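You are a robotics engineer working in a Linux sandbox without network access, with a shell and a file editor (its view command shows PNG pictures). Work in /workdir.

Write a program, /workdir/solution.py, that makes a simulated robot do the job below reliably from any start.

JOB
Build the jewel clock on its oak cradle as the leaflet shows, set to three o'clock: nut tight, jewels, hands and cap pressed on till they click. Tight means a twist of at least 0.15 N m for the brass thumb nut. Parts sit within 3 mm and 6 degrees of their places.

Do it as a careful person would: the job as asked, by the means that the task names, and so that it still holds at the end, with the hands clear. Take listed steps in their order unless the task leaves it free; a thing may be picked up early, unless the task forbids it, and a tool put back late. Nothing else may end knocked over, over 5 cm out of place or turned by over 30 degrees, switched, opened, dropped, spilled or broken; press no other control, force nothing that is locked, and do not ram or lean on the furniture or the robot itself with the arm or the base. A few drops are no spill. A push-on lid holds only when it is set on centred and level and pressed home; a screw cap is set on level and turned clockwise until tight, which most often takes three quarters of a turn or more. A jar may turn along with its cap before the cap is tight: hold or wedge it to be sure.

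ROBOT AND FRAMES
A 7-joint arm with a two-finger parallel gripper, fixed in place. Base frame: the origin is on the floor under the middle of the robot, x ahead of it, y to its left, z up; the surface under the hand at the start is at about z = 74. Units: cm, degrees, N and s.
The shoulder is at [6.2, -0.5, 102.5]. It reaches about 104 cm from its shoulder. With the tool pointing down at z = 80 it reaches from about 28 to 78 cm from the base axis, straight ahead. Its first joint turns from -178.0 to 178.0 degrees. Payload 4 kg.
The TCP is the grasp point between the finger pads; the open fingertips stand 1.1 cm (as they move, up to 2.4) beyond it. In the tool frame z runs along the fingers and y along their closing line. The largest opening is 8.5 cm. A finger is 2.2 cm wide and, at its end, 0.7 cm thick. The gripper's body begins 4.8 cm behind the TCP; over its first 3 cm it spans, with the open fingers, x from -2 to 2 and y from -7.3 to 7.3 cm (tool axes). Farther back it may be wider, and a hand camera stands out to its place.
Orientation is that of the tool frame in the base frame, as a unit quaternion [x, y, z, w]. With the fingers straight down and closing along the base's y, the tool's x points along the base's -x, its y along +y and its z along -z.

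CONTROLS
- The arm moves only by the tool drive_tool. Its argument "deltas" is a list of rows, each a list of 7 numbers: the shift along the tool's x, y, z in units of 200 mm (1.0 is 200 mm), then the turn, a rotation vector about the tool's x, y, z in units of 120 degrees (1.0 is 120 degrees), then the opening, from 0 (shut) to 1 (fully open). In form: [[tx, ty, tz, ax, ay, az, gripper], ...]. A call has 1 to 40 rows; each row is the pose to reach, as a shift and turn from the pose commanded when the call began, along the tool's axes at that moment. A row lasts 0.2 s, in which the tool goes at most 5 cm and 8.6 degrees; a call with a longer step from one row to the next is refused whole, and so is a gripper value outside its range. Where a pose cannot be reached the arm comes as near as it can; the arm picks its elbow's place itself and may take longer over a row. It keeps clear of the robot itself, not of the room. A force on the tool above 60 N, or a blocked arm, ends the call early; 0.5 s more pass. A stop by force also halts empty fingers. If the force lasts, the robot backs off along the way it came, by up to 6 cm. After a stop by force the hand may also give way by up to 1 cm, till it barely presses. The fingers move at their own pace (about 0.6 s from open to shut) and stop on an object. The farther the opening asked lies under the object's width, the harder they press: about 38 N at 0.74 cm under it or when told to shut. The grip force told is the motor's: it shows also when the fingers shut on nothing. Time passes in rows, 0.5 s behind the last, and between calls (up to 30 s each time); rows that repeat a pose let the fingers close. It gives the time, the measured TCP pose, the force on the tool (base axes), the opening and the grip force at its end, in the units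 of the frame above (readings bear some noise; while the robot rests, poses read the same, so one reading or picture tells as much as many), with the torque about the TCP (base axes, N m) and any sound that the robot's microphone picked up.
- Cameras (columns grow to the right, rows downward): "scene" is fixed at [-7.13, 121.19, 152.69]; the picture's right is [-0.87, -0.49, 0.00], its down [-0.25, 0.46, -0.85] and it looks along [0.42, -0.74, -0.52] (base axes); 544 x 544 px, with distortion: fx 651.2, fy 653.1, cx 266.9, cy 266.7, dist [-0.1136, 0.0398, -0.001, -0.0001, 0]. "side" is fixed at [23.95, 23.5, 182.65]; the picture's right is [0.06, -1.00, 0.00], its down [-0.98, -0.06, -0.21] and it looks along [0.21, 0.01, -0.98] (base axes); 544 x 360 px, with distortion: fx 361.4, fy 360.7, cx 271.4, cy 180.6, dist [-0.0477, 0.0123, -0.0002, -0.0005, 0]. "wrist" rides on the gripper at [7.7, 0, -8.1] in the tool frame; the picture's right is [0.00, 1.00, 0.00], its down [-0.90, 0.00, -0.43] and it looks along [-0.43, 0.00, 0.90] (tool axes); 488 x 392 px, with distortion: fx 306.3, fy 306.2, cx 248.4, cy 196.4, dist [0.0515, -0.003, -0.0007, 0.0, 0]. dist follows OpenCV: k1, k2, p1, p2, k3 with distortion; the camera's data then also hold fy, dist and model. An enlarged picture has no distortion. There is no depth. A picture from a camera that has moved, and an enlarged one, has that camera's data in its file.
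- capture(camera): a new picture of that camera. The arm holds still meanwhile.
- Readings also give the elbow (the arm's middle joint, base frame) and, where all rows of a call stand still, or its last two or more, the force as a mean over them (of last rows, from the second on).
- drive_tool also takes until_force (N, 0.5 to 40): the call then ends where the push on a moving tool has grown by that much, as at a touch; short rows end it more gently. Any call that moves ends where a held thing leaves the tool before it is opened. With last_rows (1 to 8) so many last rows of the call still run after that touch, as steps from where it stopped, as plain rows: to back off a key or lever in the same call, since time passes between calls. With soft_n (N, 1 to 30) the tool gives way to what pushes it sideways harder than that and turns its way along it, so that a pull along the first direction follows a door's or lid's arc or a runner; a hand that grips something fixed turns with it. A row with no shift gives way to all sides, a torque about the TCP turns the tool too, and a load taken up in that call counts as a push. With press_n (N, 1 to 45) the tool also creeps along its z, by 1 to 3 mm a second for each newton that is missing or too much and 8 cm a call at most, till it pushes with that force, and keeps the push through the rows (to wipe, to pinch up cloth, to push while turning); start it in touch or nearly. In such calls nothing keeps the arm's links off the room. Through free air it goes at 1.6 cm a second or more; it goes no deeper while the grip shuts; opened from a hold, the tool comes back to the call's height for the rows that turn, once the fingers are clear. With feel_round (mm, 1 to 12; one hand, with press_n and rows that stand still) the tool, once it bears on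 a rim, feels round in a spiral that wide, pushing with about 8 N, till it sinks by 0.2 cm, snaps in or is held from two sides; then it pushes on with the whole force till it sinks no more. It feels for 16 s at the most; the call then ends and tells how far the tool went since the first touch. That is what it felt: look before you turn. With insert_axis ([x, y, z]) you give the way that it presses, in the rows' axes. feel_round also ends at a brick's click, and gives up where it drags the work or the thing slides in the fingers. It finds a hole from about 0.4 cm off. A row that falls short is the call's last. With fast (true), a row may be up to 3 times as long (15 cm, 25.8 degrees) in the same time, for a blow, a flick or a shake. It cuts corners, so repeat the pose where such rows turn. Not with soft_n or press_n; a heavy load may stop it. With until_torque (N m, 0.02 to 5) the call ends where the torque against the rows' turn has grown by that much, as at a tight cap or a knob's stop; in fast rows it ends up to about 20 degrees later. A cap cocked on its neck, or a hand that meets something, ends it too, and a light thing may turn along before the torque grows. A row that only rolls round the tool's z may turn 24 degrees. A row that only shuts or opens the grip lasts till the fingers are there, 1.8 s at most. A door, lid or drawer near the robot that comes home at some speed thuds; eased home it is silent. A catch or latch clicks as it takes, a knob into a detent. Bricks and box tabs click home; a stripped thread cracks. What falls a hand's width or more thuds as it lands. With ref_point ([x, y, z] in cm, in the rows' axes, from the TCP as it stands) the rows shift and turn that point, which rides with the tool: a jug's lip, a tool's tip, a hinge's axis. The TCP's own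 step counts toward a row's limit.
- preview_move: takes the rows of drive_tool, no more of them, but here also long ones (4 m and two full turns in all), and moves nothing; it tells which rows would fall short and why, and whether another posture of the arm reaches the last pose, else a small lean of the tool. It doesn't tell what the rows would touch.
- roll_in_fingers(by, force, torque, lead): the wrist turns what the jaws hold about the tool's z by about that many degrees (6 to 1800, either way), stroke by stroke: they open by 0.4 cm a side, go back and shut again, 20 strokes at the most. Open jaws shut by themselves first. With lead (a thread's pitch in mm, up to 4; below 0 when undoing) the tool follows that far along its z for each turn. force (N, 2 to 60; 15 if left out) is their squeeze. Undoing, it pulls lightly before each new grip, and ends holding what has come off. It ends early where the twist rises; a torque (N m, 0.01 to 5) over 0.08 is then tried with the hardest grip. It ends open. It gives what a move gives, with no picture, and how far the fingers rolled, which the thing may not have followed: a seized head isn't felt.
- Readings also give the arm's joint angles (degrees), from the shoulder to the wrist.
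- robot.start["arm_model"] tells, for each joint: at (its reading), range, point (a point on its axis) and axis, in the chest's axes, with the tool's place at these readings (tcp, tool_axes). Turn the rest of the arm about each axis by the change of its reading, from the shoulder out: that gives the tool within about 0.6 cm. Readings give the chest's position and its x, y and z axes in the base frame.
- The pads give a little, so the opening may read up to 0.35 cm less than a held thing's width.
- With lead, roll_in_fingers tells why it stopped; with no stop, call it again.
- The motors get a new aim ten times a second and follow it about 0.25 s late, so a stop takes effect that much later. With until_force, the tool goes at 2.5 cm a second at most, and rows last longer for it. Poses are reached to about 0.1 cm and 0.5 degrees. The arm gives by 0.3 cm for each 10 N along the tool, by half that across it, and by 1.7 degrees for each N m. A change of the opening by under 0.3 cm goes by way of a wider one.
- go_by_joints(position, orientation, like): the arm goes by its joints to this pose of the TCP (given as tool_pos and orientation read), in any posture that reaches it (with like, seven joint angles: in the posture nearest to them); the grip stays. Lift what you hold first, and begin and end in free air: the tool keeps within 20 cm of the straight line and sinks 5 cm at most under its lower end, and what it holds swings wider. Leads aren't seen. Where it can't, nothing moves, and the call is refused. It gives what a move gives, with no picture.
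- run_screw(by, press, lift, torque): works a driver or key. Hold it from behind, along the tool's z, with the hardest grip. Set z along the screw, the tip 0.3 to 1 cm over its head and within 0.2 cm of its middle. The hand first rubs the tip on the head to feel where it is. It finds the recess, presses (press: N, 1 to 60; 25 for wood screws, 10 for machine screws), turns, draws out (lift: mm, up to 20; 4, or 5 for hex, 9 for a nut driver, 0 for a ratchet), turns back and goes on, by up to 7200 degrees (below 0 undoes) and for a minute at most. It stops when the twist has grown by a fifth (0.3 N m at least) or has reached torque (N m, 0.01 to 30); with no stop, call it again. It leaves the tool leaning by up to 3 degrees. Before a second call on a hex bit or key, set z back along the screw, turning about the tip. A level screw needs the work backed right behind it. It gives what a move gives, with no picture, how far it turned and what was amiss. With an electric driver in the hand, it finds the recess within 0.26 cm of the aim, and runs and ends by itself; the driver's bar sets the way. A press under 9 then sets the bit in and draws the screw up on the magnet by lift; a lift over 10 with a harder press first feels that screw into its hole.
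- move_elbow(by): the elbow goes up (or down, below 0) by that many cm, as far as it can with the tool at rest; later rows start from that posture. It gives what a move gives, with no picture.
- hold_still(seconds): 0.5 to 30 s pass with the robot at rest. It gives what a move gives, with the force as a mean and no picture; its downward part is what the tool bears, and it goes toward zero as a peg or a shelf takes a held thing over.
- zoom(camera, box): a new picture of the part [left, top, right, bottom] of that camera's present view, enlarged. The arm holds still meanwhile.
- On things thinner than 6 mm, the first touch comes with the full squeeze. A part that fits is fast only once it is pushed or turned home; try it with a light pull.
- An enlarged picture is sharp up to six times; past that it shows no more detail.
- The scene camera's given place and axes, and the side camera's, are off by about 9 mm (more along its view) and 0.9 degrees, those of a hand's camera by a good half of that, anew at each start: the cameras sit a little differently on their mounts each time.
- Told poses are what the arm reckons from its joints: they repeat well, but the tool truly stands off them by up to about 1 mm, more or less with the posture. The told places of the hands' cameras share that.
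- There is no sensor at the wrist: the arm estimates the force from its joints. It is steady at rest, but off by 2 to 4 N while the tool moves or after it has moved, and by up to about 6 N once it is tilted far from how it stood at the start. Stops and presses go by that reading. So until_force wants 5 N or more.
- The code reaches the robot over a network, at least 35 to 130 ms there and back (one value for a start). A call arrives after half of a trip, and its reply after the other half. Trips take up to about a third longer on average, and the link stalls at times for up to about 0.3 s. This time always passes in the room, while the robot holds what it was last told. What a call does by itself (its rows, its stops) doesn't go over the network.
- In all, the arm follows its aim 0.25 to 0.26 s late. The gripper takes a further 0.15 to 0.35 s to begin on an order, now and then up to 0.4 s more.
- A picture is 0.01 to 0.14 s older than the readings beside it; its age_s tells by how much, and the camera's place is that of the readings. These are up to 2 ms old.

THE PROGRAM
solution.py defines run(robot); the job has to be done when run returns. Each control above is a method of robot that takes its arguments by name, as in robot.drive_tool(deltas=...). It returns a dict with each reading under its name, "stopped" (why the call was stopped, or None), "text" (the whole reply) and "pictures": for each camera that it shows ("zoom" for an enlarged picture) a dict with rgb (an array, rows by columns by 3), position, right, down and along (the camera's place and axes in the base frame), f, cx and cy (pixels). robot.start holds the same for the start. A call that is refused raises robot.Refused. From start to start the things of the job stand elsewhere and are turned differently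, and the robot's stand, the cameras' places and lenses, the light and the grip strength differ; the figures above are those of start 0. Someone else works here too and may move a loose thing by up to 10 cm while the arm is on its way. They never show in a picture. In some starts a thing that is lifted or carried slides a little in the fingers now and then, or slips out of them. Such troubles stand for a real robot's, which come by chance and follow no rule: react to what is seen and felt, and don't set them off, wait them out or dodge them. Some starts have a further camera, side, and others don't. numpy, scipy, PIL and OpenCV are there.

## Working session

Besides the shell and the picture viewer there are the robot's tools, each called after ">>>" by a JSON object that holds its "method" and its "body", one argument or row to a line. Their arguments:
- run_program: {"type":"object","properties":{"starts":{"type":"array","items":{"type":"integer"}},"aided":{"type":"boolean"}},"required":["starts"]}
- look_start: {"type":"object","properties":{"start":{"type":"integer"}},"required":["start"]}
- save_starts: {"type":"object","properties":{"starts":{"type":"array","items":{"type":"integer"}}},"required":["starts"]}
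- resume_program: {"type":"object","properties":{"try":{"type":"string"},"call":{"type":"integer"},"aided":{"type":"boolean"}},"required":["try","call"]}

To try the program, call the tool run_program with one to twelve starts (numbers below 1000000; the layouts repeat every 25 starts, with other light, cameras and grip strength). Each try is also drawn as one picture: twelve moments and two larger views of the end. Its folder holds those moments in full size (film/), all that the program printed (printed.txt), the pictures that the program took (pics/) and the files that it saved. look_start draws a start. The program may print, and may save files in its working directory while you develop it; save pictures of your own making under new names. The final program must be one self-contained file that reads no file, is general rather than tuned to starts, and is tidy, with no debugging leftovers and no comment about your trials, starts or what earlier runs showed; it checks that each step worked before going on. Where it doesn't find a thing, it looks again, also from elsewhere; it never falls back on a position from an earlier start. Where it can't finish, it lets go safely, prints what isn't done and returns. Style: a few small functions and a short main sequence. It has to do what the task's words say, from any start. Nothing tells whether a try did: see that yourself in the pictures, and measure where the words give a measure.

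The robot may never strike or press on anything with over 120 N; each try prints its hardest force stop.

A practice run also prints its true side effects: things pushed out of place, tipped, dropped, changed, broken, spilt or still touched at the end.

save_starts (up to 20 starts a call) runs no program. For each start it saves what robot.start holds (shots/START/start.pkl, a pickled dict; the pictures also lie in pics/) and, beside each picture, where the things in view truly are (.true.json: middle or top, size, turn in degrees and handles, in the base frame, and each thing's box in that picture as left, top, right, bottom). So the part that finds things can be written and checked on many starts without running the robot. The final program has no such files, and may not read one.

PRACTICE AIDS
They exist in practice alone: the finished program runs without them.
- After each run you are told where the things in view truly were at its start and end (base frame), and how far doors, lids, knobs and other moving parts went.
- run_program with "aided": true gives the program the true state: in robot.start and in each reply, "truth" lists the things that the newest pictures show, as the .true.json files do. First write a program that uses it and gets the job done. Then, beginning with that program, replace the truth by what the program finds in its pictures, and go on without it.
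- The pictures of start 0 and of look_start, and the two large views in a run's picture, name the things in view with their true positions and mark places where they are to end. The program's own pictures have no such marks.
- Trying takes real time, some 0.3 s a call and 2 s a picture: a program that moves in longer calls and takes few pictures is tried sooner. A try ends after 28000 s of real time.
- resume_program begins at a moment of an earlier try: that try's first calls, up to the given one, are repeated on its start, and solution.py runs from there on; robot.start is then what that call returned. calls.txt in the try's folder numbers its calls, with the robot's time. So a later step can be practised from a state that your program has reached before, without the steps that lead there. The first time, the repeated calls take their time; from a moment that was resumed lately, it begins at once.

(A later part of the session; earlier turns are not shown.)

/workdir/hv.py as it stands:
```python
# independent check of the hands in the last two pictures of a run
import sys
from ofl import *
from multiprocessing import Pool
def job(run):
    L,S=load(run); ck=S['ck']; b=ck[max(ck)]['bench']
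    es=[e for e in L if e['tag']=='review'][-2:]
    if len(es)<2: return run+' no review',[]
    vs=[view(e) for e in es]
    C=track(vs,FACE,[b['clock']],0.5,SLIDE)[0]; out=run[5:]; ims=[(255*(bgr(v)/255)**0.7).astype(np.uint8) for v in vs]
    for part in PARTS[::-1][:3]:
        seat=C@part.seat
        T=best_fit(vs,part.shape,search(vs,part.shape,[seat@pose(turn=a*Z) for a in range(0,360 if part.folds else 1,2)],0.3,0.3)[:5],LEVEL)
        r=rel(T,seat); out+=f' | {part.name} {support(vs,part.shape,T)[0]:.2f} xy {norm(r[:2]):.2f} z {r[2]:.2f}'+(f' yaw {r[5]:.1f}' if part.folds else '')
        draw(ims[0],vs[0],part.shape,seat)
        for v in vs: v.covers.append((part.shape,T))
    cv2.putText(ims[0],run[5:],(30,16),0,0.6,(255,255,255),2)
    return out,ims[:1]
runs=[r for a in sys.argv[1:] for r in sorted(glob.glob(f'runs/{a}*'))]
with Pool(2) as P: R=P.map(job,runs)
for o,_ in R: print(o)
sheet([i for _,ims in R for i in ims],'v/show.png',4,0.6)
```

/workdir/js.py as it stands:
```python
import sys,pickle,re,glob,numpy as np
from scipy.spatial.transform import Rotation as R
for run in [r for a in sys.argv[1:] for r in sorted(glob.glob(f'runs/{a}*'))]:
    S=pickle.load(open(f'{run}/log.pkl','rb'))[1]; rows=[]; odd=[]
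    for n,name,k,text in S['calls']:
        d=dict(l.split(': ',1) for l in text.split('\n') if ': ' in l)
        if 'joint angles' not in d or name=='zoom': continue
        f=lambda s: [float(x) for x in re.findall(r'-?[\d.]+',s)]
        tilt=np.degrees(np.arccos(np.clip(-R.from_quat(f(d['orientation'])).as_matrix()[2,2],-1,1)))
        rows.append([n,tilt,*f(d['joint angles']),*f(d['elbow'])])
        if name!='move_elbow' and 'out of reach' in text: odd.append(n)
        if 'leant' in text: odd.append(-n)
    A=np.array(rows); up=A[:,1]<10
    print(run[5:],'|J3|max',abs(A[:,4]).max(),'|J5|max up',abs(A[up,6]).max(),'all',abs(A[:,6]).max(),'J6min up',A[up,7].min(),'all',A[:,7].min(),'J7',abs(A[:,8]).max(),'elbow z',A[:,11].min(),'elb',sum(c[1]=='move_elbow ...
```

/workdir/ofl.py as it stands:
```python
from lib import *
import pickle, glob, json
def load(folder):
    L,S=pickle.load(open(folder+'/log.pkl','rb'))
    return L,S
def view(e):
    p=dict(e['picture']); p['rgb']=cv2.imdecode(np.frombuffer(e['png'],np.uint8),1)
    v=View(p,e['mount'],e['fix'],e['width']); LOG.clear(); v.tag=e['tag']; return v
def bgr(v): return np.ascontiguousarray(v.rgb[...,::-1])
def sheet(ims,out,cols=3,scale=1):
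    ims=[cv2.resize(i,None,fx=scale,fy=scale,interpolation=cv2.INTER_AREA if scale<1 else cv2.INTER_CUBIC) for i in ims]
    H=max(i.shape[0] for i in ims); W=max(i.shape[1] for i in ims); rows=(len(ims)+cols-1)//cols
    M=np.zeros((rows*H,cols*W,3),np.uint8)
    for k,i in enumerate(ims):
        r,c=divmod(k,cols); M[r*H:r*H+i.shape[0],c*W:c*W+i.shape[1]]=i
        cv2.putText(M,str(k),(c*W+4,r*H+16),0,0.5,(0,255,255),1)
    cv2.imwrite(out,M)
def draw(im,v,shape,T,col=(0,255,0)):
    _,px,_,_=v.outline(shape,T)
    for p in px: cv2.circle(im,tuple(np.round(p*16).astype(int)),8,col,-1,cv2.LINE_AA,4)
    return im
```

>>> {"method": "run_program", "body": {
  "starts": [31,26,28,29,30,32,35,37]
}}

```text
start 31: the program ran to its end; ended at 1233 s after 717 calls; force stops 0; side effects: none; picture: runs/031_start31/film.png
truly, at the start (base frame, cm): black clock movement middle [37.6, 21.6, 78.4], turned -83.0 degrees; red rubber ring middle [43.0, 54.0, 76.1], turned -90.0 degrees; cream clock face middle [61.5, 60.2, 75.7], turned -101.0 degrees; silver washer middle [43.0, 60.0, 76.1], turned -90.0 degrees; brass thumb nut middle [36.9, 53.6, 74.4], turned 0.0 degrees; red jewel middle [34.9, 11.0, 74.8], turned -138.0 degrees; orange jewel middle [56.4, 8.3, 75.7], turned -95.0 degrees; yellow jewel middle [61.7, -14.3, 74.8], turned 101.0 degrees; green jewel middle [65.6, -7.6, 75.7], turned 147.0 degrees; blue jewel middle [52.6, 17.3, 75.7], turned -51.0 degrees; purple jewel middle [35.9, 3.4, 74.8], turned -21.0 degrees; red jewel middle [41.7, 32.5, 75.7], turned -81.0 degrees; orange jewel middle [70.1, 21.0, 75.7], turned -147.0 degrees; yellow jewel middle [68.7, 11.7, 75.7], turned 21.0 degrees; green jewel middle [57.3,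 42.3, 75.7], turned 138.0 degrees; blue jewel middle [35.9, 32.3, 74.8], turned 150.0 degrees
truly, at the end (base frame, cm): black clock movement middle [55.2, 29.2, 79.2], turned -105.0 degrees; red rubber ring middle [54.4, 29.5, 77.3], turned -138.0 degrees; cream clock face middle [55.2, 29.1, 78.3], turned -104.0 degrees; silver washer middle [54.4, 29.4, 79.3], turned -94.0 degrees; brass thumb nut middle [54.4, 29.4, 79.9], turned -34.0 degrees; red jewel middle [47.5, 31.1, 78.9], turned -15.0 degrees; orange jewel middle [49.3, 34.3, 78.9], turned -75.0 degrees; yellow jewel middle [56.3, 22.5, 78.9], turned 48.0 degrees; green jewel middle [56.1, 36.2, 78.9], turned -178.0 degrees; blue jewel middle [59.3, 34.4, 78.9], turned -90.0 degrees; purple jewel middle [47.5, 27.4, 78.9], turned 66.0 degrees; red jewel middle [61.2, 27.6, 78.9], turned -136.0 degrees; orange jewel middle [59.5, 24.4, 78.9], turned -164.0 degrees; yellow jewel middle [52.4, 36.2, 78.9], turned 16.0 degrees; green jewel middle [52.6, 22.5, 78.9], turned 121.0 degrees; blue jewel middle [49.4, 24.3, 78.9], turned 124.0 degrees
red jewel at 12: it does not go on
The clock is built and shows three o'clock.

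start 26: the program ran to its end; ended at 903 s after 594 calls; force stops 0; side effects: none; picture: runs/031_start26/film.png
truly, at the start (base frame, cm): black clock movement middle [22.6, 40.2, 78.5], turned 161.0 degrees; red rubber ring middle [20.5, 47.4, 76.1], turned -45.0 degrees; cream clock face middle [29.3, 61.8, 75.7], turned -45.0 degrees; silver washer middle [16.3, 51.6, 76.1], turned -45.0 degrees; brass thumb nut middle [8.9, 68.2, 74.4], turned -174.0 degrees; red jewel middle [71.6, 13.8, 75.7], turned 167.0 degrees; orange jewel middle [64.3, 26.0, 75.7], turned 63.0 degrees; yellow jewel middle [32.6, 32.7, 75.7], turned -85.0 degrees; green jewel middle [54.2, 16.3, 75.7], turned 130.0 degrees; blue jewel middle [68.2, 18.5, 75.7], turned -157.0 degrees; purple jewel middle [65.5, 36.1, 75.7], turned -172.0 degrees; red jewel middle [77.2, 22.1, 75.7], turned 16.0 degrees; orange jewel middle [64.9, 6.2, 75.7], turned 17.0 degrees; yellow jewel middle [60.7, 23.1, 75.7], turned -60.0 degrees; green jewel middle [59.2, 47.0, 75.7], turned -40.0 degrees; blue jewel middle [47.7, 11.4, 75.0], turned -48.0 degrees
truly, at the end (base frame, cm): black clock movement middle [46.6, 38.9, 79.2], turned -46.0 degrees; red rubber ring middle [46.0, 38.3, 77.3], turned -70.0 degrees; cream clock face middle [46.7, 39.0, 78.3], turned -46.0 degrees; silver washer middle [46.1, 38.4, 79.3], turned -69.0 degrees; brass thumb nut middle [46.0, 38.3, 79.9], turned 112.0 degrees; red jewel middle [41.0, 33.4, 78.9], turned 148.0 degrees; orange jewel middle [52.9, 40.1, 78.9], turned 118.0 degrees; yellow jewel middle [39.2, 40.3, 78.9], turned -75.0 degrees; green jewel middle [41.1, 43.5, 78.9], turned 164.0 degrees; blue jewel middle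 [47.8, 31.5, 78.9], turned -136.0 degrees; purple jewel middle [44.1, 31.5, 78.9], turned 179.0 degrees; red jewel middle [51.2, 43.3, 78.9], turned 46.0 degrees; orange jewel middle [39.2, 36.6, 78.9], turned 104.0 degrees; yellow jewel middle [52.9, 36.4, 78.9], turned -32.0 degrees; green jewel middle [51.0, 33.3, 78.9], turned -2.0 degrees; blue jewel middle [44.3, 45.3, 78.9], turned 135.0 degrees
face: the fingers missed it
The clock is built and shows three o'clock.

start 28: the program ran to its end; ended at 983 s after 624 calls; force stops 0; side effects: none; picture: runs/031_start28/film.png
truly, at the start (base frame, cm): black clock movement middle [47.3, 40.3, 78.5], turned -117.0 degrees; red rubber ring middle [48.0, 49.0, 76.1], turned -90.0 degrees; cream clock face middle [64.4, 53.0, 75.7], turned -90.0 degrees; silver washer middle [48.0, 55.0, 76.1], turned -90.0 degrees; brass thumb nut middle [51.6, 52.5, 75.3], turned 154.0 degrees; red jewel middle [68.9, 10.2, 75.7], turned -120.0 degrees; orange jewel middle [72.8, 0.0, 75.7], turned -174.0 degrees; yellow jewel middle [42.3, -8.0, 74.8], turned 27.0 degrees; green jewel middle [72.8, 4.5, 75.7], turned -172.0 degrees; blue jewel middle [53.5, -4.3, 75.7], turned 47.0 degrees; purple jewel middle [63.6, 9.9, 75.7], turned 156.0 degrees; red jewel middle [40.8, 29.6, 74.8], turned 67.0 degrees; orange jewel middle [40.6, 12.1, 74.8], turned 136.0 degrees; yellow jewel middle [52.8, 2.4, 75.7], turned 114.0 degrees; green jewel middle [68.8, 4.2, 75.7], turned -172.0 degrees; blue jewel middle [63.4, 1.0, 75.7], turned -71.0 degrees
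truly, at the end (base frame, cm): black clock movement middle [60.4, 24.5, 79.2], turned -91.0 degrees; red rubber ring middle [59.6, 24.5, 77.3], turned -110.0 degrees; cream clock face middle [60.5, 24.4, 78.3], turned -89.0 degrees; silver washer middle [59.6, 24.4, 79.3], turned -129.0 degrees; brass thumb nut middle [59.6, 24.5, 79.9], turned 103.0 degrees; red jewel middle [66.7, 24.5, 78.9], turned -119.0 degrees; orange jewel middle [65.8, 21.0, 78.9], turned -134.0 degrees; yellow jewel middle [56.0, 30.5, 78.9], turned 61.0 degrees; green jewel middle [59.5, 31.5, 78.9], turned -148.0 degrees; blue jewel middle [56.1, 18.2, 78.9], turned 61.0 degrees; purple jewel middle [65.7, 28.1, 78.9], turned 91.0 degrees; red jewel middle [52.5, 24.3, 78.9], turned 92.0 degrees; orange jewel middle [53.4, 27.9, 78.9], turned 62.0 degrees; yellow jewel middle [63.2, 18.3, 78.9], turned 134.0 degrees; green jewel middle [59.7, 17.3, 78.9], turned -149.0 degrees; blue jewel middle [63.1, 30.6, 78.9], turned -59.0 degrees
face: the fingers missed it
The clock is built and shows three o'clock.

start 29: the program ran to its end; ended at 911 s after 576 calls; force stops 0; side effects: none; picture: runs/031_start29/film.png
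truly, at the start (base frame, cm): black clock movement middle [2.8, 67.3, 78.3], turned -137.0 degrees; red rubber ring middle [13.4, 54.4, 76.1], turned -45.0 degrees; cream clock face middle [22.2, 68.9, 75.7], turned -45.0 degrees; silver washer middle [9.2, 58.7, 76.1], turned -45.0 degrees; brass thumb nut middle [-1.7, 73.5, 74.4], turned -159.0 degrees; red jewel middle [32.9, 24.6, 74.8], turned -118.0 degrees; orange jewel middle [56.1, 6.2, 75.7], turned -147.0 degrees; yellow jewel middle [69.7, 27.4, 75.7], turned 126.0 degrees; green jewel middle [61.7, 27.2, 75.7], turned -4.0 degrees; blue jewel middle [41.6, 25.7, 75.7], turned -28.0 degrees; purple jewel middle [50.9, 9.1, 74.8], turned 61.0 degrees; red jewel middle [35.8, 30.0, 75.7], turned 78.0 degrees; orange jewel middle [57.8, 22.2, 75.7], turned -13.0 degrees; yellow jewel middle [66.8, 39.2, 75.7], turned 123.0 degrees; green jewel middle [51.3, 55.3, 75.7], turned -81.0 degrees; blue jewel middle [58.5, 9.6, 75.7], turned -105.0 degrees
truly, at the end (base frame, cm): black clock movement middle [39.4, 45.9, 79.2], turned -47.0 degrees; red rubber ring middle [38.8, 45.3, 77.3], turned -54.0 degrees; cream clock face middle [39.5, 46.0, 78.3], turned -46.0 degrees; silver washer middle [38.9, 45.4, 79.3], turned -76.0 degrees; brass thumb nut middle [38.8, 45.4, 79.9], turned 125.0 degrees; red jewel middle [33.8, 40.4, 78.9], turned -166.0 degrees; orange jewel middle [32.0, 43.6, 78.9], turned -61.0 degrees; yellow jewel middle [32.1, 47.3, 78.9], turned 157.0 degrees; green jewel middle [33.9, 50.4, 78.9], turned 29.0 degrees; blue jewel middle [40.7, 38.5, 78.9], turned -12.0 degrees; purple jewel middle [40.8, 52.2, 78.9], turned 14.0 degrees; red jewel middle [44.0, 50.4, 78.9], turned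 90.0 degrees; orange jewel middle [45.8, 47.2, 78.9], turned 43.0 degrees; yellow jewel middle [45.7, 43.5, 78.9], turned 139.0 degrees; green jewel middle [43.9, 40.3, 78.9], turned -120.0 degrees; blue jewel middle [37.1, 52.3, 78.9], turned -60.0 degrees
minute hand: the fingers missed it
The clock is built and shows three o'clock.

start 30: the program ran to its end; ended at 1059 s after 683 calls; force stops 0; side effects: none; picture: runs/031_start30/film.png
truly, at the start (base frame, cm): black clock movement middle [24.3, 53.3, 78.5], turned -45.0 degrees; red rubber ring middle [17.0, 58.0, 76.1], turned -45.0 degrees; cream clock face middle [25.0, 74.4, 75.7], turned 40.0 degrees; silver washer middle [12.7, 62.2, 76.1], turned -45.0 degrees; brass thumb nut middle [40.1, 66.7, 75.3], turned -83.0 degrees; red jewel middle [57.1, 31.0, 75.7], turned 20.0 degrees; orange jewel middle [34.0, 36.0, 75.7], turned -102.0 degrees; yellow jewel middle [75.3, 38.3, 75.7], turned 94.0 degrees; green jewel middle [53.4, 13.3, 75.0], turned -43.0 degrees; blue jewel middle [68.0, 26.2, 75.7], turned 61.0 degrees; purple jewel middle [50.2, 16.3, 74.8], turned 23.0 degrees; red jewel middle [67.5, 45.3, 75.7], turned 109.0 degrees; orange jewel middle [62.1, 9.0, 75.0], turned -131.0 degrees; yellow jewel middle [42.2, 24.3, 74.8], turned 53.0 degrees; green jewel middle [63.0, 13.2, 75.7], turned -69.0 degrees; blue jewel middle [50.9, 25.7, 75.7], turned -12.0 degrees
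truly, at the end (base frame, cm): black clock movement middle [43.1, 49.6, 79.2], turned -47.0 degrees; red rubber ring middle [42.5, 49.0, 77.3], turned -64.0 degrees; cream clock face middle [43.1, 49.6, 78.3], turned -45.0 degrees; silver washer middle [42.5, 48.9, 79.3], turned -76.0 degrees; brass thumb nut middle [42.5, 49.0, 79.9], turned -141.0 degrees; red jewel middle [37.4, 44.0, 78.9], turned -6.0 degrees; orange jewel middle [49.3, 50.7, 78.9], turned -62.0 degrees; yellow jewel middle [49.3, 47.1, 78.9], turned 149.0 degrees; green jewel middle [37.5, 54.0, 78.9], turned -15.0 degrees; blue jewel middle [40.7, 55.8, 78.9], turned 87.0 degrees; purple jewel middle [44.4, 55.8, 78.9], turned -34.0 degrees; red jewel middle [47.5, 53.9, 78.9], turned 133.0 degrees; orange jewel middle [35.6, 47.2, 78.9], turned -46.0 degrees; yellow jewel middle [35.6, 50.8, 78.9], turned 71.0 degrees; green jewel middle [47.5, 43.9, 78.9], turned -39.0 degrees; blue jewel middle [44.3, 42.1, 78.9], turned -1.0 degrees
hour hand: the fingers missed it
The clock is built and shows three o'clock.

start 32: the program ran to its end; ended at 1044 s after 636 calls; force stops 0; side effects: none; picture: runs/031_start32/film.png
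truly, at the start (base frame, cm): black clock movement middle [32.8, 34.9, 78.5], turned 132.0 degrees; red rubber ring middle [24.0, 50.9, 76.1], turned -45.0 degrees; cream clock face middle [32.8, 65.3, 75.7], turned -45.0 degrees; silver washer middle [19.8, 55.2, 76.1], turned -45.0 degrees; brass thumb nut middle [36.1, 51.2, 75.3], turned -125.0 degrees; red jewel middle [73.9, 14.8, 75.7], turned -72.0 degrees; orange jewel middle [68.2, 24.3, 75.7], turned 41.0 degrees; yellow jewel middle [78.2, 27.3, 75.7], turned 74.0 degrees; green jewel middle [49.8, 14.4, 74.8], turned 145.0 degrees; blue jewel middle [61.3, 28.4, 75.7], turned -179.0 degrees; purple jewel middle [47.3, 25.2, 75.7], turned 15.0 degrees; red jewel middle [58.0, 14.3, 75.7], turned -98.0 degrees; orange jewel middle [76.2, 9.1, 75.0], turned 56.0 degrees; yellow jewel middle [56.9, 21.3, 75.7], turned -178.0 degrees; green jewel middle [63.9, 8.6, 75.7], turned -90.0 degrees; blue jewel middle [38.5, 31.3, 75.7], turned -177.0 degrees
truly, at the end (base frame, cm): black clock movement middle [50.1, 42.1, 79.2], turned -47.0 degrees; red rubber ring middle [49.5, 41.5, 77.3], turned -73.0 degrees; cream clock face middle [50.2, 42.1, 78.3], turned -45.0 degrees; silver washer middle [49.5, 41.5, 79.3], turned -68.0 degrees; brass thumb nut middle [49.5, 41.5, 79.9], turned 178.0 degrees; red jewel middle [54.6, 46.5, 78.9], turned -44.0 degrees; orange jewel middle [56.4, 43.3, 78.9], turned 120.0 degrees; yellow jewel middle [56.4, 39.6, 78.9], turned 150.0 degrees; green jewel middle [54.5, 36.4, 78.9], turned 46.0 degrees; blue jewel middle [51.3, 34.6, 78.9], turned -165.0 degrees; purple jewel middle [51.4, 48.3, 78.9], turned -15.0 degrees; red jewel middle [44.5, 36.5, 78.9],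 turned -120.0 degrees; orange jewel middle [42.7, 39.7, 78.9], turned 120.0 degrees; yellow jewel middle [42.7, 43.4, 78.9], turned -149.0 degrees; green jewel middle [44.6, 46.5, 78.9], turned -61.0 degrees; blue jewel middle [47.8, 48.4, 78.9], turned -167.0 degrees
face: it has been moved
The clock is built and shows three o'clock.

start 35: the program ran to its end; ended at 825 s after 557 calls; force stops 0; side effects: none; picture: runs/031_start35/film.png
truly, at the start (base frame, cm): black clock movement middle [25.0, 46.8, 78.5], turned 89.0 degrees; red rubber ring middle [20.5, 54.4, 76.1], turned -45.0 degrees; cream clock face middle [31.0, 69.7, 75.7], turned 60.0 degrees; silver washer middle [16.3, 58.7, 76.1], turned -45.0 degrees; brass thumb nut middle [6.0, 73.4, 74.4], turned 101.0 degrees; red jewel middle [39.0, 31.7, 75.7], turned 145.0 degrees; orange jewel middle [42.1, 59.6, 75.7], turned 107.0 degrees; yellow jewel middle [31.0, 40.8, 75.7], turned 98.0 degrees; green jewel middle [62.3, 43.2, 75.7], turned 168.0 degrees; blue jewel middle [53.7, 15.5, 75.7], turned -169.0 degrees; purple jewel middle [55.9, 24.3, 75.7], turned 158.0 degrees; red jewel middle [51.1, 32.5, 75.7], turned -27.0 degrees; orange jewel middle [65.0, 33.7, 75.7], turned 2.0 degrees; yellow jewel middle [81.7, 28.1, 75.7], turned 56.0 degrees; green jewel middle [33.2, 50.1, 75.7], turned -143.0 degrees; blue jewel middle [66.1, 9.1, 75.7], turned -31.0 degrees
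truly, at the end (base frame, cm): black clock movement middle [46.6, 45.9, 79.2], turned -46.0 degrees; red rubber ring middle [46.0, 45.4, 77.3], turned -69.0 degrees; cream clock face middle [46.6, 46.0, 78.3], turned -45.0 degrees; silver washer middle [46.0, 45.4, 79.3], turned -75.0 degrees; brass thumb nut middle [46.0, 45.4, 79.9], turned 40.0 degrees; red jewel middle [40.9, 40.3, 78.9], turned 105.0 degrees; orange jewel middle [39.1, 43.5, 78.9], turned 135.0 degrees; yellow jewel middle [39.1, 47.2, 78.9], turned 105.0 degrees; green jewel middle [51.0, 40.3, 78.9], turned 164.0 degrees; blue jewel middle [47.8, 38.5, 78.9], turned -135.0 degrees; purple jewel middle [44.1, 38.5, 78.9], turned 149.0 degrees; red jewel middle [51.0, 50.3, 78.9], turned 16.0 degrees; orange jewel middle [52.8, 47.1, 78.9], turned 59.0 degrees; yellow jewel middle [52.8, 43.5, 78.9], turned 120.0 degrees; green jewel middle [41.0, 50.4, 78.9], turned 165.0 degrees; blue jewel middle [44.2, 52.2, 78.9], turned 14.0 degrees
face: it slipped out of the fingers
The clock is built and shows three o'clock.

start 37: the program ran to its end; ended at 997 s after 613 calls; force stops 0; side effects: none; picture: runs/031_start37/film.png
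truly, at the start (base frame, cm): black clock movement middle [30.7, 40.4, 78.5], turned -125.0 degrees; red rubber ring middle [20.5, 54.4, 76.1], turned -45.0 degrees; cream clock face middle [34.9, 68.7, 75.7], turned -51.0 degrees; silver washer middle [16.3, 58.7, 76.1], turned -45.0 degrees; brass thumb nut middle [24.2, 56.1, 75.3], turned 69.0 degrees; red jewel middle [73.2, 17.7, 75.7], turned 50.0 degrees; orange jewel middle [60.1, 20.1, 75.7], turned -62.0 degrees; yellow jewel middle [68.1, 50.0, 74.8], turned 87.0 degrees; green jewel middle [62.7, 23.8, 75.7], turned -29.0 degrees; blue jewel middle [80.5, 29.3, 75.7], turned 146.0 degrees; purple jewel middle [28.2, 47.9, 75.7], turned 77.0 degrees; red jewel middle [35.6, 34.6, 75.7], turned -20.0 degrees; orange jewel middle [59.1, 13.7, 75.7], turned 80.0 degrees; yellow jewel middle [69.9, 25.1, 75.7], turned -90.0 degrees; green jewel middle [56.3, 23.2, 75.7], turned -66.0 degrees; blue jewel middle [67.3, 41.9, 75.7], turned -66.0 degrees
truly, at the end (base frame, cm): black clock movement middle [46.9, 45.8, 79.2], turned -46.0 degrees; red rubber ring middle [46.3, 45.3, 77.3], turned -65.0 degrees; cream clock face middle [47.0, 45.8, 78.3], turned -45.0 degrees; silver washer middle [46.3, 45.2, 79.3], turned -68.0 degrees; brass thumb nut middle [46.3, 45.2, 79.9], turned -2.0 degrees; red jewel middle [51.4, 50.2, 78.9], turned 76.0 degrees; orange jewel middle [53.2, 47.0, 78.9], turned 14.0 degrees; yellow jewel middle [53.2, 43.3, 78.9], turned 149.0 degrees; green jewel middle [41.3, 50.3, 78.9], turned 0.0 degrees; blue jewel middle [44.5, 52.1, 78.9], turned 179.0 degrees; purple jewel middle [44.5, 38.4, 78.9], turned 45.0 degrees; red jewel middle [41.3, 40.2, 78.9], turned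 -60.0 degrees; orange jewel middle [39.5, 43.4, 78.9], turned 150.0 degrees; yellow jewel middle [39.5, 47.1, 78.9], turned -44.0 degrees; green jewel middle [51.3, 40.2, 78.9], turned -61.0 degrees; blue jewel middle [48.1, 38.3, 78.9], turned -59.0 degrees
minute hand: it slipped out of the fingers
The clock is built and shows three o'clock.
```

```bash
cd /workdir; ls; python3 hv.py 031 2>&1 | tail -30; python3 js.py 031 | tail -20
```

```text
base.py
cache
dev.py
e1.py
e2.py
e3.py
e4.py
e5.py
ed.py
elb.py
fin.py
final.py
geo.py
head.txt
hv.py
js.py
jt.py
lib.py
mk.sh
mont.py
ofl.py
old
pics
pp.sh
runs
sb.py
sb2.py
shots
show.py
solution.py
src
start0
sv.py
t1.py
t10.py
t11.py
t12.py
t13.py
t14.py
t15.py
t16.py
t17.py
t18.py
t19.py
t2.py
t3.py
t4.py
t5.py
t6.py
t7.py
t8.py
t9.py
v
x0.py
x1.py
x2.py
x3.py
x4.py
x5.py
x6.py
x7.py
x8.py
x9.py
xx.py
031_start26 | cap 0.76 xy 0.11 z -0.03 | minute hand 0.76 xy 0.11 z -0.04 yaw -0.4 | hour hand 0.72 xy 0.10 z -0.00 yaw -0.2
031_start28 | cap 0.69 xy 0.07 z 0.06 | minute hand 0.72 xy 0.11 z 0.06 yaw -0.0 | hour hand 0.71 xy 0.07 z 0.07 yaw 0.0
031_start29 | cap 0.76 xy 0.09 z 0.03 | minute hand 0.76 xy 0.09 z 0.05 yaw 0.5 | hour hand 0.73 xy 0.10 z -0.01 yaw -0.6
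031_start30 | cap 0.80 xy 0.02 z 0.17 | minute hand 0.77 xy 0.02 z 0.18 yaw 0.0 | hour hand 0.75 xy 0.03 z 0.17 yaw 0.1
031_start31 | cap 0.76 xy 0.04 z 0.08 | minute hand 0.76 xy 0.04 z 0.11 yaw -0.0 | hour hand 0.76 xy 0.05 z 0.06 yaw 0.3
031_start32 | cap 0.78 xy 0.06 z 0.07 | minute hand 0.76 xy 0.08 z 0.07 yaw -0.2 | hour hand 0.75 xy 0.08 z 0.05 yaw 0.2
031_start35 | cap 0.77 xy 0.06 z 0.09 | minute hand 0.77 xy 0.02 z 0.11 yaw -0.2 | hour hand 0.75 xy 0.03 z 0.11 yaw 0.3
031_start37 | cap 0.69 xy 0.06 z 0.06 | minute hand 0.72 xy 0.08 z 0.06 yaw -0.2 | hour hand 0.70 xy 0.07 z 0.07 yaw -0.1
031_start26 |J3|max 80.5 |J5|max up 67.4 all 67.4 J6min up 11.6 all -28.7 J7 132.7 elbow z 114.28 elb 3 joints 1 []
031_start28 |J3|max 78.3 |J5|max up 66.7 all 66.7 J6min up 23.9 all -12.8 J7 114.6 elbow z 110.61 elb 2 joints 1 []
031_start29 |J3|max 78.7 |J5|max up 66.7 all 66.7 J6min up 23.1 all -43.8 J7 147.2 elbow z 113.2 elb 1 joints 1 []
031_start30 |J3|max 74.7 |J5|max up 65.2 all 65.2 J6min up 33.8 all -20.3 J7 145.7 elbow z 112.29 elb 2 joints 1 []
031_start31 |J3|max 79.3 |J5|max up 67.5 all 67.5 J6min up 15.0 all -52.6 J7 119.3 elbow z 110.6 elb 2 joints 1 []
031_start32 |J3|max 76.3 |J5|max up 65.8 all 65.8 J6min up 34.6 all -12.8 J7 108.1 elbow z 114.01 elb 2 joints 1 []
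031_start35 |J3|max 75.6 |J5|max up 65.8 all 65.8 J6min up 36.5 all 28.0 J7 110.7 elbow z 114.61 elb 1 joints 1 []
031_start37 |J3|max 75.8 |J5|max up 65.6 all 65.6 J6min up 37.8 all -26.5 J7 119.1 elbow z 109.89 elb 1 joints 1 []
```

```bash
cd /workdir; cat pp.sh; ./pp.sh 031_start31 'zzzz' 200 | head -150
```

```text
#!/bin/bash
# compact view of a printed.txt
sed -e 's/; the commanded pose now lies on the row.s line, as far along as the tool got//; s/the force on the tool changed by as much as was asked/FORCE/; s/; the commanded pose is now the measured one//; s/mean force/mF/; s/  */ /g; s/\[ /[/g; s/-0\. /0 /g; s/ 0\. / 0 /g; s/0\.\]/0]/g; s/ \]/]/g' $(ls runs/$1/printed.txt runs/$1/trace.txt 2>/dev/null | tail -1) | grep -v -E "${2:-^$}" | cut -c1-${3:-260}
[14] calibrated [-0.12 0.75 -0.68 0.15 -0.18 0.15 -0.61 -0.23 0.61 -0.21] 0.75
[18] calibrated [-0.12 0.73 -0.61 0.16 -0.19 0.14 -0.61 -0.23 0.54 -0.21] 0.78
[35] == next movement 50.5 J3 0.1
[35] try 1.03 [-17.83 -8.17 -1.9]
[39] recognise movement True 0.79 [-16.77 -8.04 -2.8 -0.64 -13.99 6.76]
[39] hold 0.1 0.44 [np.float64(383.99967081904947), 0] 12.18 -4.38
[41] above 0.78 [-0.01 -0.05 0 -0.01 0 -0.03] [-0.01 0.02 -0.01 0 -0.09 -0.05]
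[44] grip 0.76 36.4
[48] in hand 0.73 [0.03 0.03 -0.11 -0.19 -0.21 -0.13] 0.76
[48] mark 0.91 [0.01 0 0 0. 0 -0.3]
[50] in F [-1.4, 0.4, 2.6] Tz 0.06 w 0.76 stopped in row 14: FORCE
[50] gap 0.18 [0.05 -0.01]
[51] let go F [-0.2, 1.1, 2.0] Tz 0.01 w 1.6 
[56] seated movement 0.78 [-0.05 -0.03 0.06 0.44 -0.13 0.11]
[56] == next rubber ring 80.9 J3 -9.1
[56] try 0.9 [-11.67 24.5 -1.9]
[60] recognise rubber ring True 0.82 [-11.56 24.53 -1.5 -0.16 1.17 -14.06]
[60] hold 0.2 0.03 [np.float64(434.97965005453335), 0] -0.0 4.34
[62] above 0.71 [0.01 0 0 0 0 0] [-0.01 0 -0.01 -0.03 -0.01 -0.09]
[65] grip 2.27 18.3
[69] in hand 0.76 [0.01 0.05 -0.15 -1.55 -0.68 0] 2.27
[69] mark 0.71 [0.06 0.03 0 0. 0 0.]
[71] in F [-1.9, 1.6, 3.6] Tz 0.07 w 2.27 
[71] gap -0.24 [0.04 0]
[72] let go F [0.5, 0.2, 1.3] Tz 0.06 w 3.11 
[77] seated rubber ring 0.87 [-0.03 0.04 0.04 -0.19 0.38 -3.13]
[77] == next face 112.1 J3 -8.0
[77] try 0.49 [6. 30.83 -1.9]
[81] recognise face True 0.87 [6.03 30.97 -2.55 0.39 0.22 -11.35]
[81] hold 0.78 1.72 [np.float64(416.368525149837), 20] 20.0 -3.0
[84] above 0.71 [0.08 -0.08 0 0. 0 -0.02] [0.01 0.01 0 -0.05 0.03 0.05]
[88] grip 4.4 36.7
[92] in hand 0.79 [-0.03 0.04 -0.02 0.24 -0.09 -0.03] 4.4
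[94] in F [-2.3, 0.7, 2.5] Tz -0.09 w 4.4 stopped in row 30: FORCE
[94] gap 0.05 [0.02 0.01]
[95] let go F [-0.6, 1.2, -0.1] Tz -0.03 w 5.21 
[100] seated face 0.8 [-0.03 0.11 0.04 0.19 0.17 0.08]
[100] == next washer 148.6 J3 -11.9
[100] try 0.87 [-11.33 30.67 -1.9]
[104] recognise washer True 0.91 [-11.56 30.5 -1.55 -0.39 0.64 -0.04]
[104] hold 0.2 0.01 [np.float64(419.71843934271476), 0] -0.0 1.58
[107] above 0.76 [0. -0.01 0 0 0 0] [0. -0.01 -0.03 -0.08 0.04 -0.11]
[110] grip 2.69 37.1
[114] in hand 0.79 [-0.03 0.06 -0.12 -2.2 -0.48 0] 2.69
[114] mark 0.62 [0.01 -0.07 0 0. 0 0.]
[116] in F [-0.5, -0.9, 4.7] Tz 0.03 w 2.69 
[116] gap -0.23 [-0.02 -0.01]
[117] let go F [-0.8, -0.3, 3.9] Tz 0.03 w 3.56 
[122] seated washer 0.66 [0.1 0.03 0.07 -0.16 0.27 -3.39]
[122] == next nut 177.9 J3 -11.4
[122] try 0.84 [13.33 -17.83 -1.9]
[126] recognise nut True 0.34 [14.45 -17.69 -2.07 23.32 15.95 -90.19]
[131] try 0.59 [4.67 -15.67 -1.9]
[135] recognise nut True 0.22 [6.05 -15.01 -2.69 -80.84 60.82 77.88]
[135] try 0.53 [-16.17 23.83 -1.9]
[139] recognise nut True 0.68 [-17.63 24.15 -3.35 0.14 0.66 2.33]
[144] recognise nut True 0.68 [-17.69 24.14 -3.46 2.6 -1.08 1.12]
[144] hold 0.63 0.4 [np.float64(359.2562833689662), 0] 0.0 -60.17
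[146] above 0.61 [0.02 -0.01 0 0. 0 0.] [0. 0 -0.01 -0.08 0.11 -0.07]
[149] grip 2.41 36.8
[153] in hand 0.68 [0.07 0.03 -0.19 -2.6 2.03 0] 2.41
[153] mark 0.65 [0.03 -0.03 0 0 0 0]
[155] in F [-0.7, 1.4, 1.6] Tz 0.07 w 2.41 stopped in row 18: FORCE
[155] gap 0.17 [0.09 -0.01]
[156] first turn F [2.0, 2.8, 4.3] Tz 0.09 w 2.41 
[157] let go F [0.0, 1.5, 2.2] Tz -0.07 w 3.19 
[165] stroke [2.24 2.24 2.24 2.24] 25.6 0.14
[173] stroke [2.35 2.35 2.35 2.35] 36.5 0.03
[181] stroke [2.35 2.35 2.35 2.35] 30.2 0.1
[189] stroke [2.24 2.24 2.24 2.24] 28.7 0.02
[197] stroke [2.35 2.35 2.35 2.35] 35.7 0.08
[205] stroke [2.35 2.35 2.35 2.35] 29.4 -0.03
[213] stroke [2.24 2.24 2.21 2.21] 28.8 0.22
[221] stroke [2.35 2.35 2.35 2.35] 35.8 0.06
[229] stroke [2.35 2.35 2.35 2.35] 29.8 0.07
[237] stroke [2.21 2.21 2.21 2.21] 28.7 0.13
[245] stroke [2.24 2.35 2.35 2.24] 32.6 0.16
[253] stroke [2.35 2.24 2.35 2.35] 35.8 0.19
[261] seated nut 0.7 [0. 0.06 0.12 0.17 -0.75 -2.58]
[261] runout [0. 0.06 0]
[261] == next red jewel at 12 415.6 J3 -4.0
[261] try 1.43 [-12.5 3.33 -1.9]
[265] recognise red jewel at 12 True 0.62 [-12.8 3. -2.57 -0.16 0.39 3.91]
[265] colour red
[270] recognise red jewel at 12 True 0.6 [-12.81 3. -2.59 -0.02 0.05 -5.94]
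[270] colour red
[270] hold 1.34 0.02 [np.float64(410.91902407039805), 0] -0.0 2.6
[272] above 0.75 [0.02 -0.03 0 0. 0 0.] [0.02 0 -0.01 0.01 0.05 -0.08]
[275] grip 1.99 36.1
[279] in hand 0.74 [0.04 0.05 -0.11 -0.04 -0.37 0] 1.99
[279] mark 0.43 [0.07 -0.03 0 0 0 0.22]
[281] in F [-0.3, 1.2, 3.4] Tz 0.19 w 1.99 stopped in row 6: FORCE
[281] gap 0.5 [0.04 0.05]
[282] push 12 F [0.0, -4.8, 9.6] Tz -0.04 w 1.99 the tool went since the first touch: [-0.22, 0.11, 0.0]
[282] gap 0.48 [-0.13 0.15]
[283] push 18 F [0.1, -3.5, 8.7] Tz 0.0 w 1.99 the tool went since the first touch: [-0.22, 0.04, -0.01]
[283] gap 0.49 [-0.37 0.22]
[288] in hand 0.75 [0.01 -0.01 0 0.08 -0.61 0] 1.99
[288] mark 0.42 [-0.02 0.01 0 0. 0 0.09]
[290] in F [-0.8, -0.8, 1.8] Tz 0.09 w 1.99 stopped in row 7: FORCE
[290] gap 0.49 [-0.03 0.02]
[291] push 12 F [2.2, 1.8, 8.3] Tz 0.04 w 1.99 the tool went since the first touch: [0.12, -0.32, -0.01]
[291] gap 0.47 [0.16 -0.28]
[292] push 18 F [0.0, -2.5, 12.0] Tz 0.1 w 1.99 the tool went since the first touch: [-0.17, 0.02, -0.01]
[292] gap 0.44 [-0.02 -0.27]
[297] in hand 0.74 [-0.02 0.03 0.02 0.02 -0.82 0] 1.99
[297] mark 0.44 [-0.01 0.03 0 0. 0 -0.2]
[299] in F [-1.0, -0.6, 2.4] Tz 0.09 w 1.99 stopped in row 7: FORCE
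[299] gap 0.45 [0.07 -0.04]
[300] push 12 F [2.0, 1.1, 8.9] Tz 0.07 w 1.99 the tool went since the first touch: [0.11, -0.31, -0.01]
[300] gap 0.42 [0.2 -0.31]
[301] push 18 F [-0.3, -2.2, 10.0] Tz 0.15 w 1.99 the tool went since the first touch: [-0.17, -0.05, 0.0]
[301] gap 0.45 [0.01 -0.37]
[303] TROUBLE red jewel at 12 it does not go on
[304] spot 3.26 1.8 [1.91 -29.93 0.31] -0.08
[306] down F [-0.6, -0.8, 7.0] Tz 0.05 w 1.99 
[313] clock 0.77 [-0.05 0.09 0 0. 0 -14.75]
[313] try 3.14 [2. -30. -1.9]
[317] recognise red jewel at 12 True 0.81 [1.98 -29.92 -2.51 0.12 0.16 -2.24]
[317] colour red
[317] hold 1.34 0.0 [np.float64(366.1384006927574), 0] -0.0 0.4
[319] above 0.75 [-0.01 -0.01 0 0. 0 0.] [0.02 0.01 -0.01 0.04 0.05 0.07]
[322] grip 1.99 36.8
[326] in hand 0.73 [0.02 0.03 -0.11 -0.23 -0.36 0] 1.99
[326] mark 0.73 [0.06 -0.09 0 0. 0 0.02]
[328] in F [0.2, -0.2, 2.8] Tz 0.1 w 1.99 heard: snap|stopped in row 7: FORCE
[328] gap 0.13 [0.01 0.04]
[329] let go F [0.0, -0.9, 2.2] Tz 0.13 w 2.83 
[330] == next orange jewel at 1 610.3 J3 5.4
[330] try 1.19 [15.67 -8.33 -1.9]
[334] recognise orange jewel at 1 True 0.81 [15.64 -8.5 -2.47 0.29 -0.12 2.17]
[334] colour orange
[334] hold 1.52 0.56 [np.float64(402.6123189867243), 5] 5.0 26.88
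[336] above 0.66 [0.02 -0.06 0 0. 0 0] [-0.02 0 -0.01 -0.03 0 -0.08]
[339] grip 1.99 36.6
[343] in hand 0.77 [-0.04 0.06 -0.14 0.33 -0.86 0.03] 1.99
[343] mark 0.73 [0.02 0.04 0 0. 0 0.06]
[345] in F [-2.0, -0.4, 2.2] Tz 0.12 w 1.99 heard: snap|stopped in row 7: FORCE
[345] gap 0.09 [-0.01 -0.04]
[346] let go F [-1.4, 0.7, 1.0] Tz 0.11 w 2.77 
[347] == next yellow jewel at 2 633.6 J3 -1.9
[347] try 1.31 [7.33 -43.67 -1.9]
[351] recognise yellow jewel at 2 True 0.71 [7.27 -43.83 -1.73 -179.8 6.92 -0.56]
[351] colour yellow
[353] recognise yellow jewel at 2 True 0.7 [7.26 -43.82 -1.78 179.76 -6.63 0.07]
[353] colour yellow
[353] hold none
[353] hold 1.44 5.33 [np.float64(205.54430900383016), -125] 55.0 -16.13
[355] above 0.72 [-0.03 0.06 0 0 0 -2.69] [0.03 0.03 0.02 0.09 0.1 0.09]
[358] grip 1.99 36.4
```

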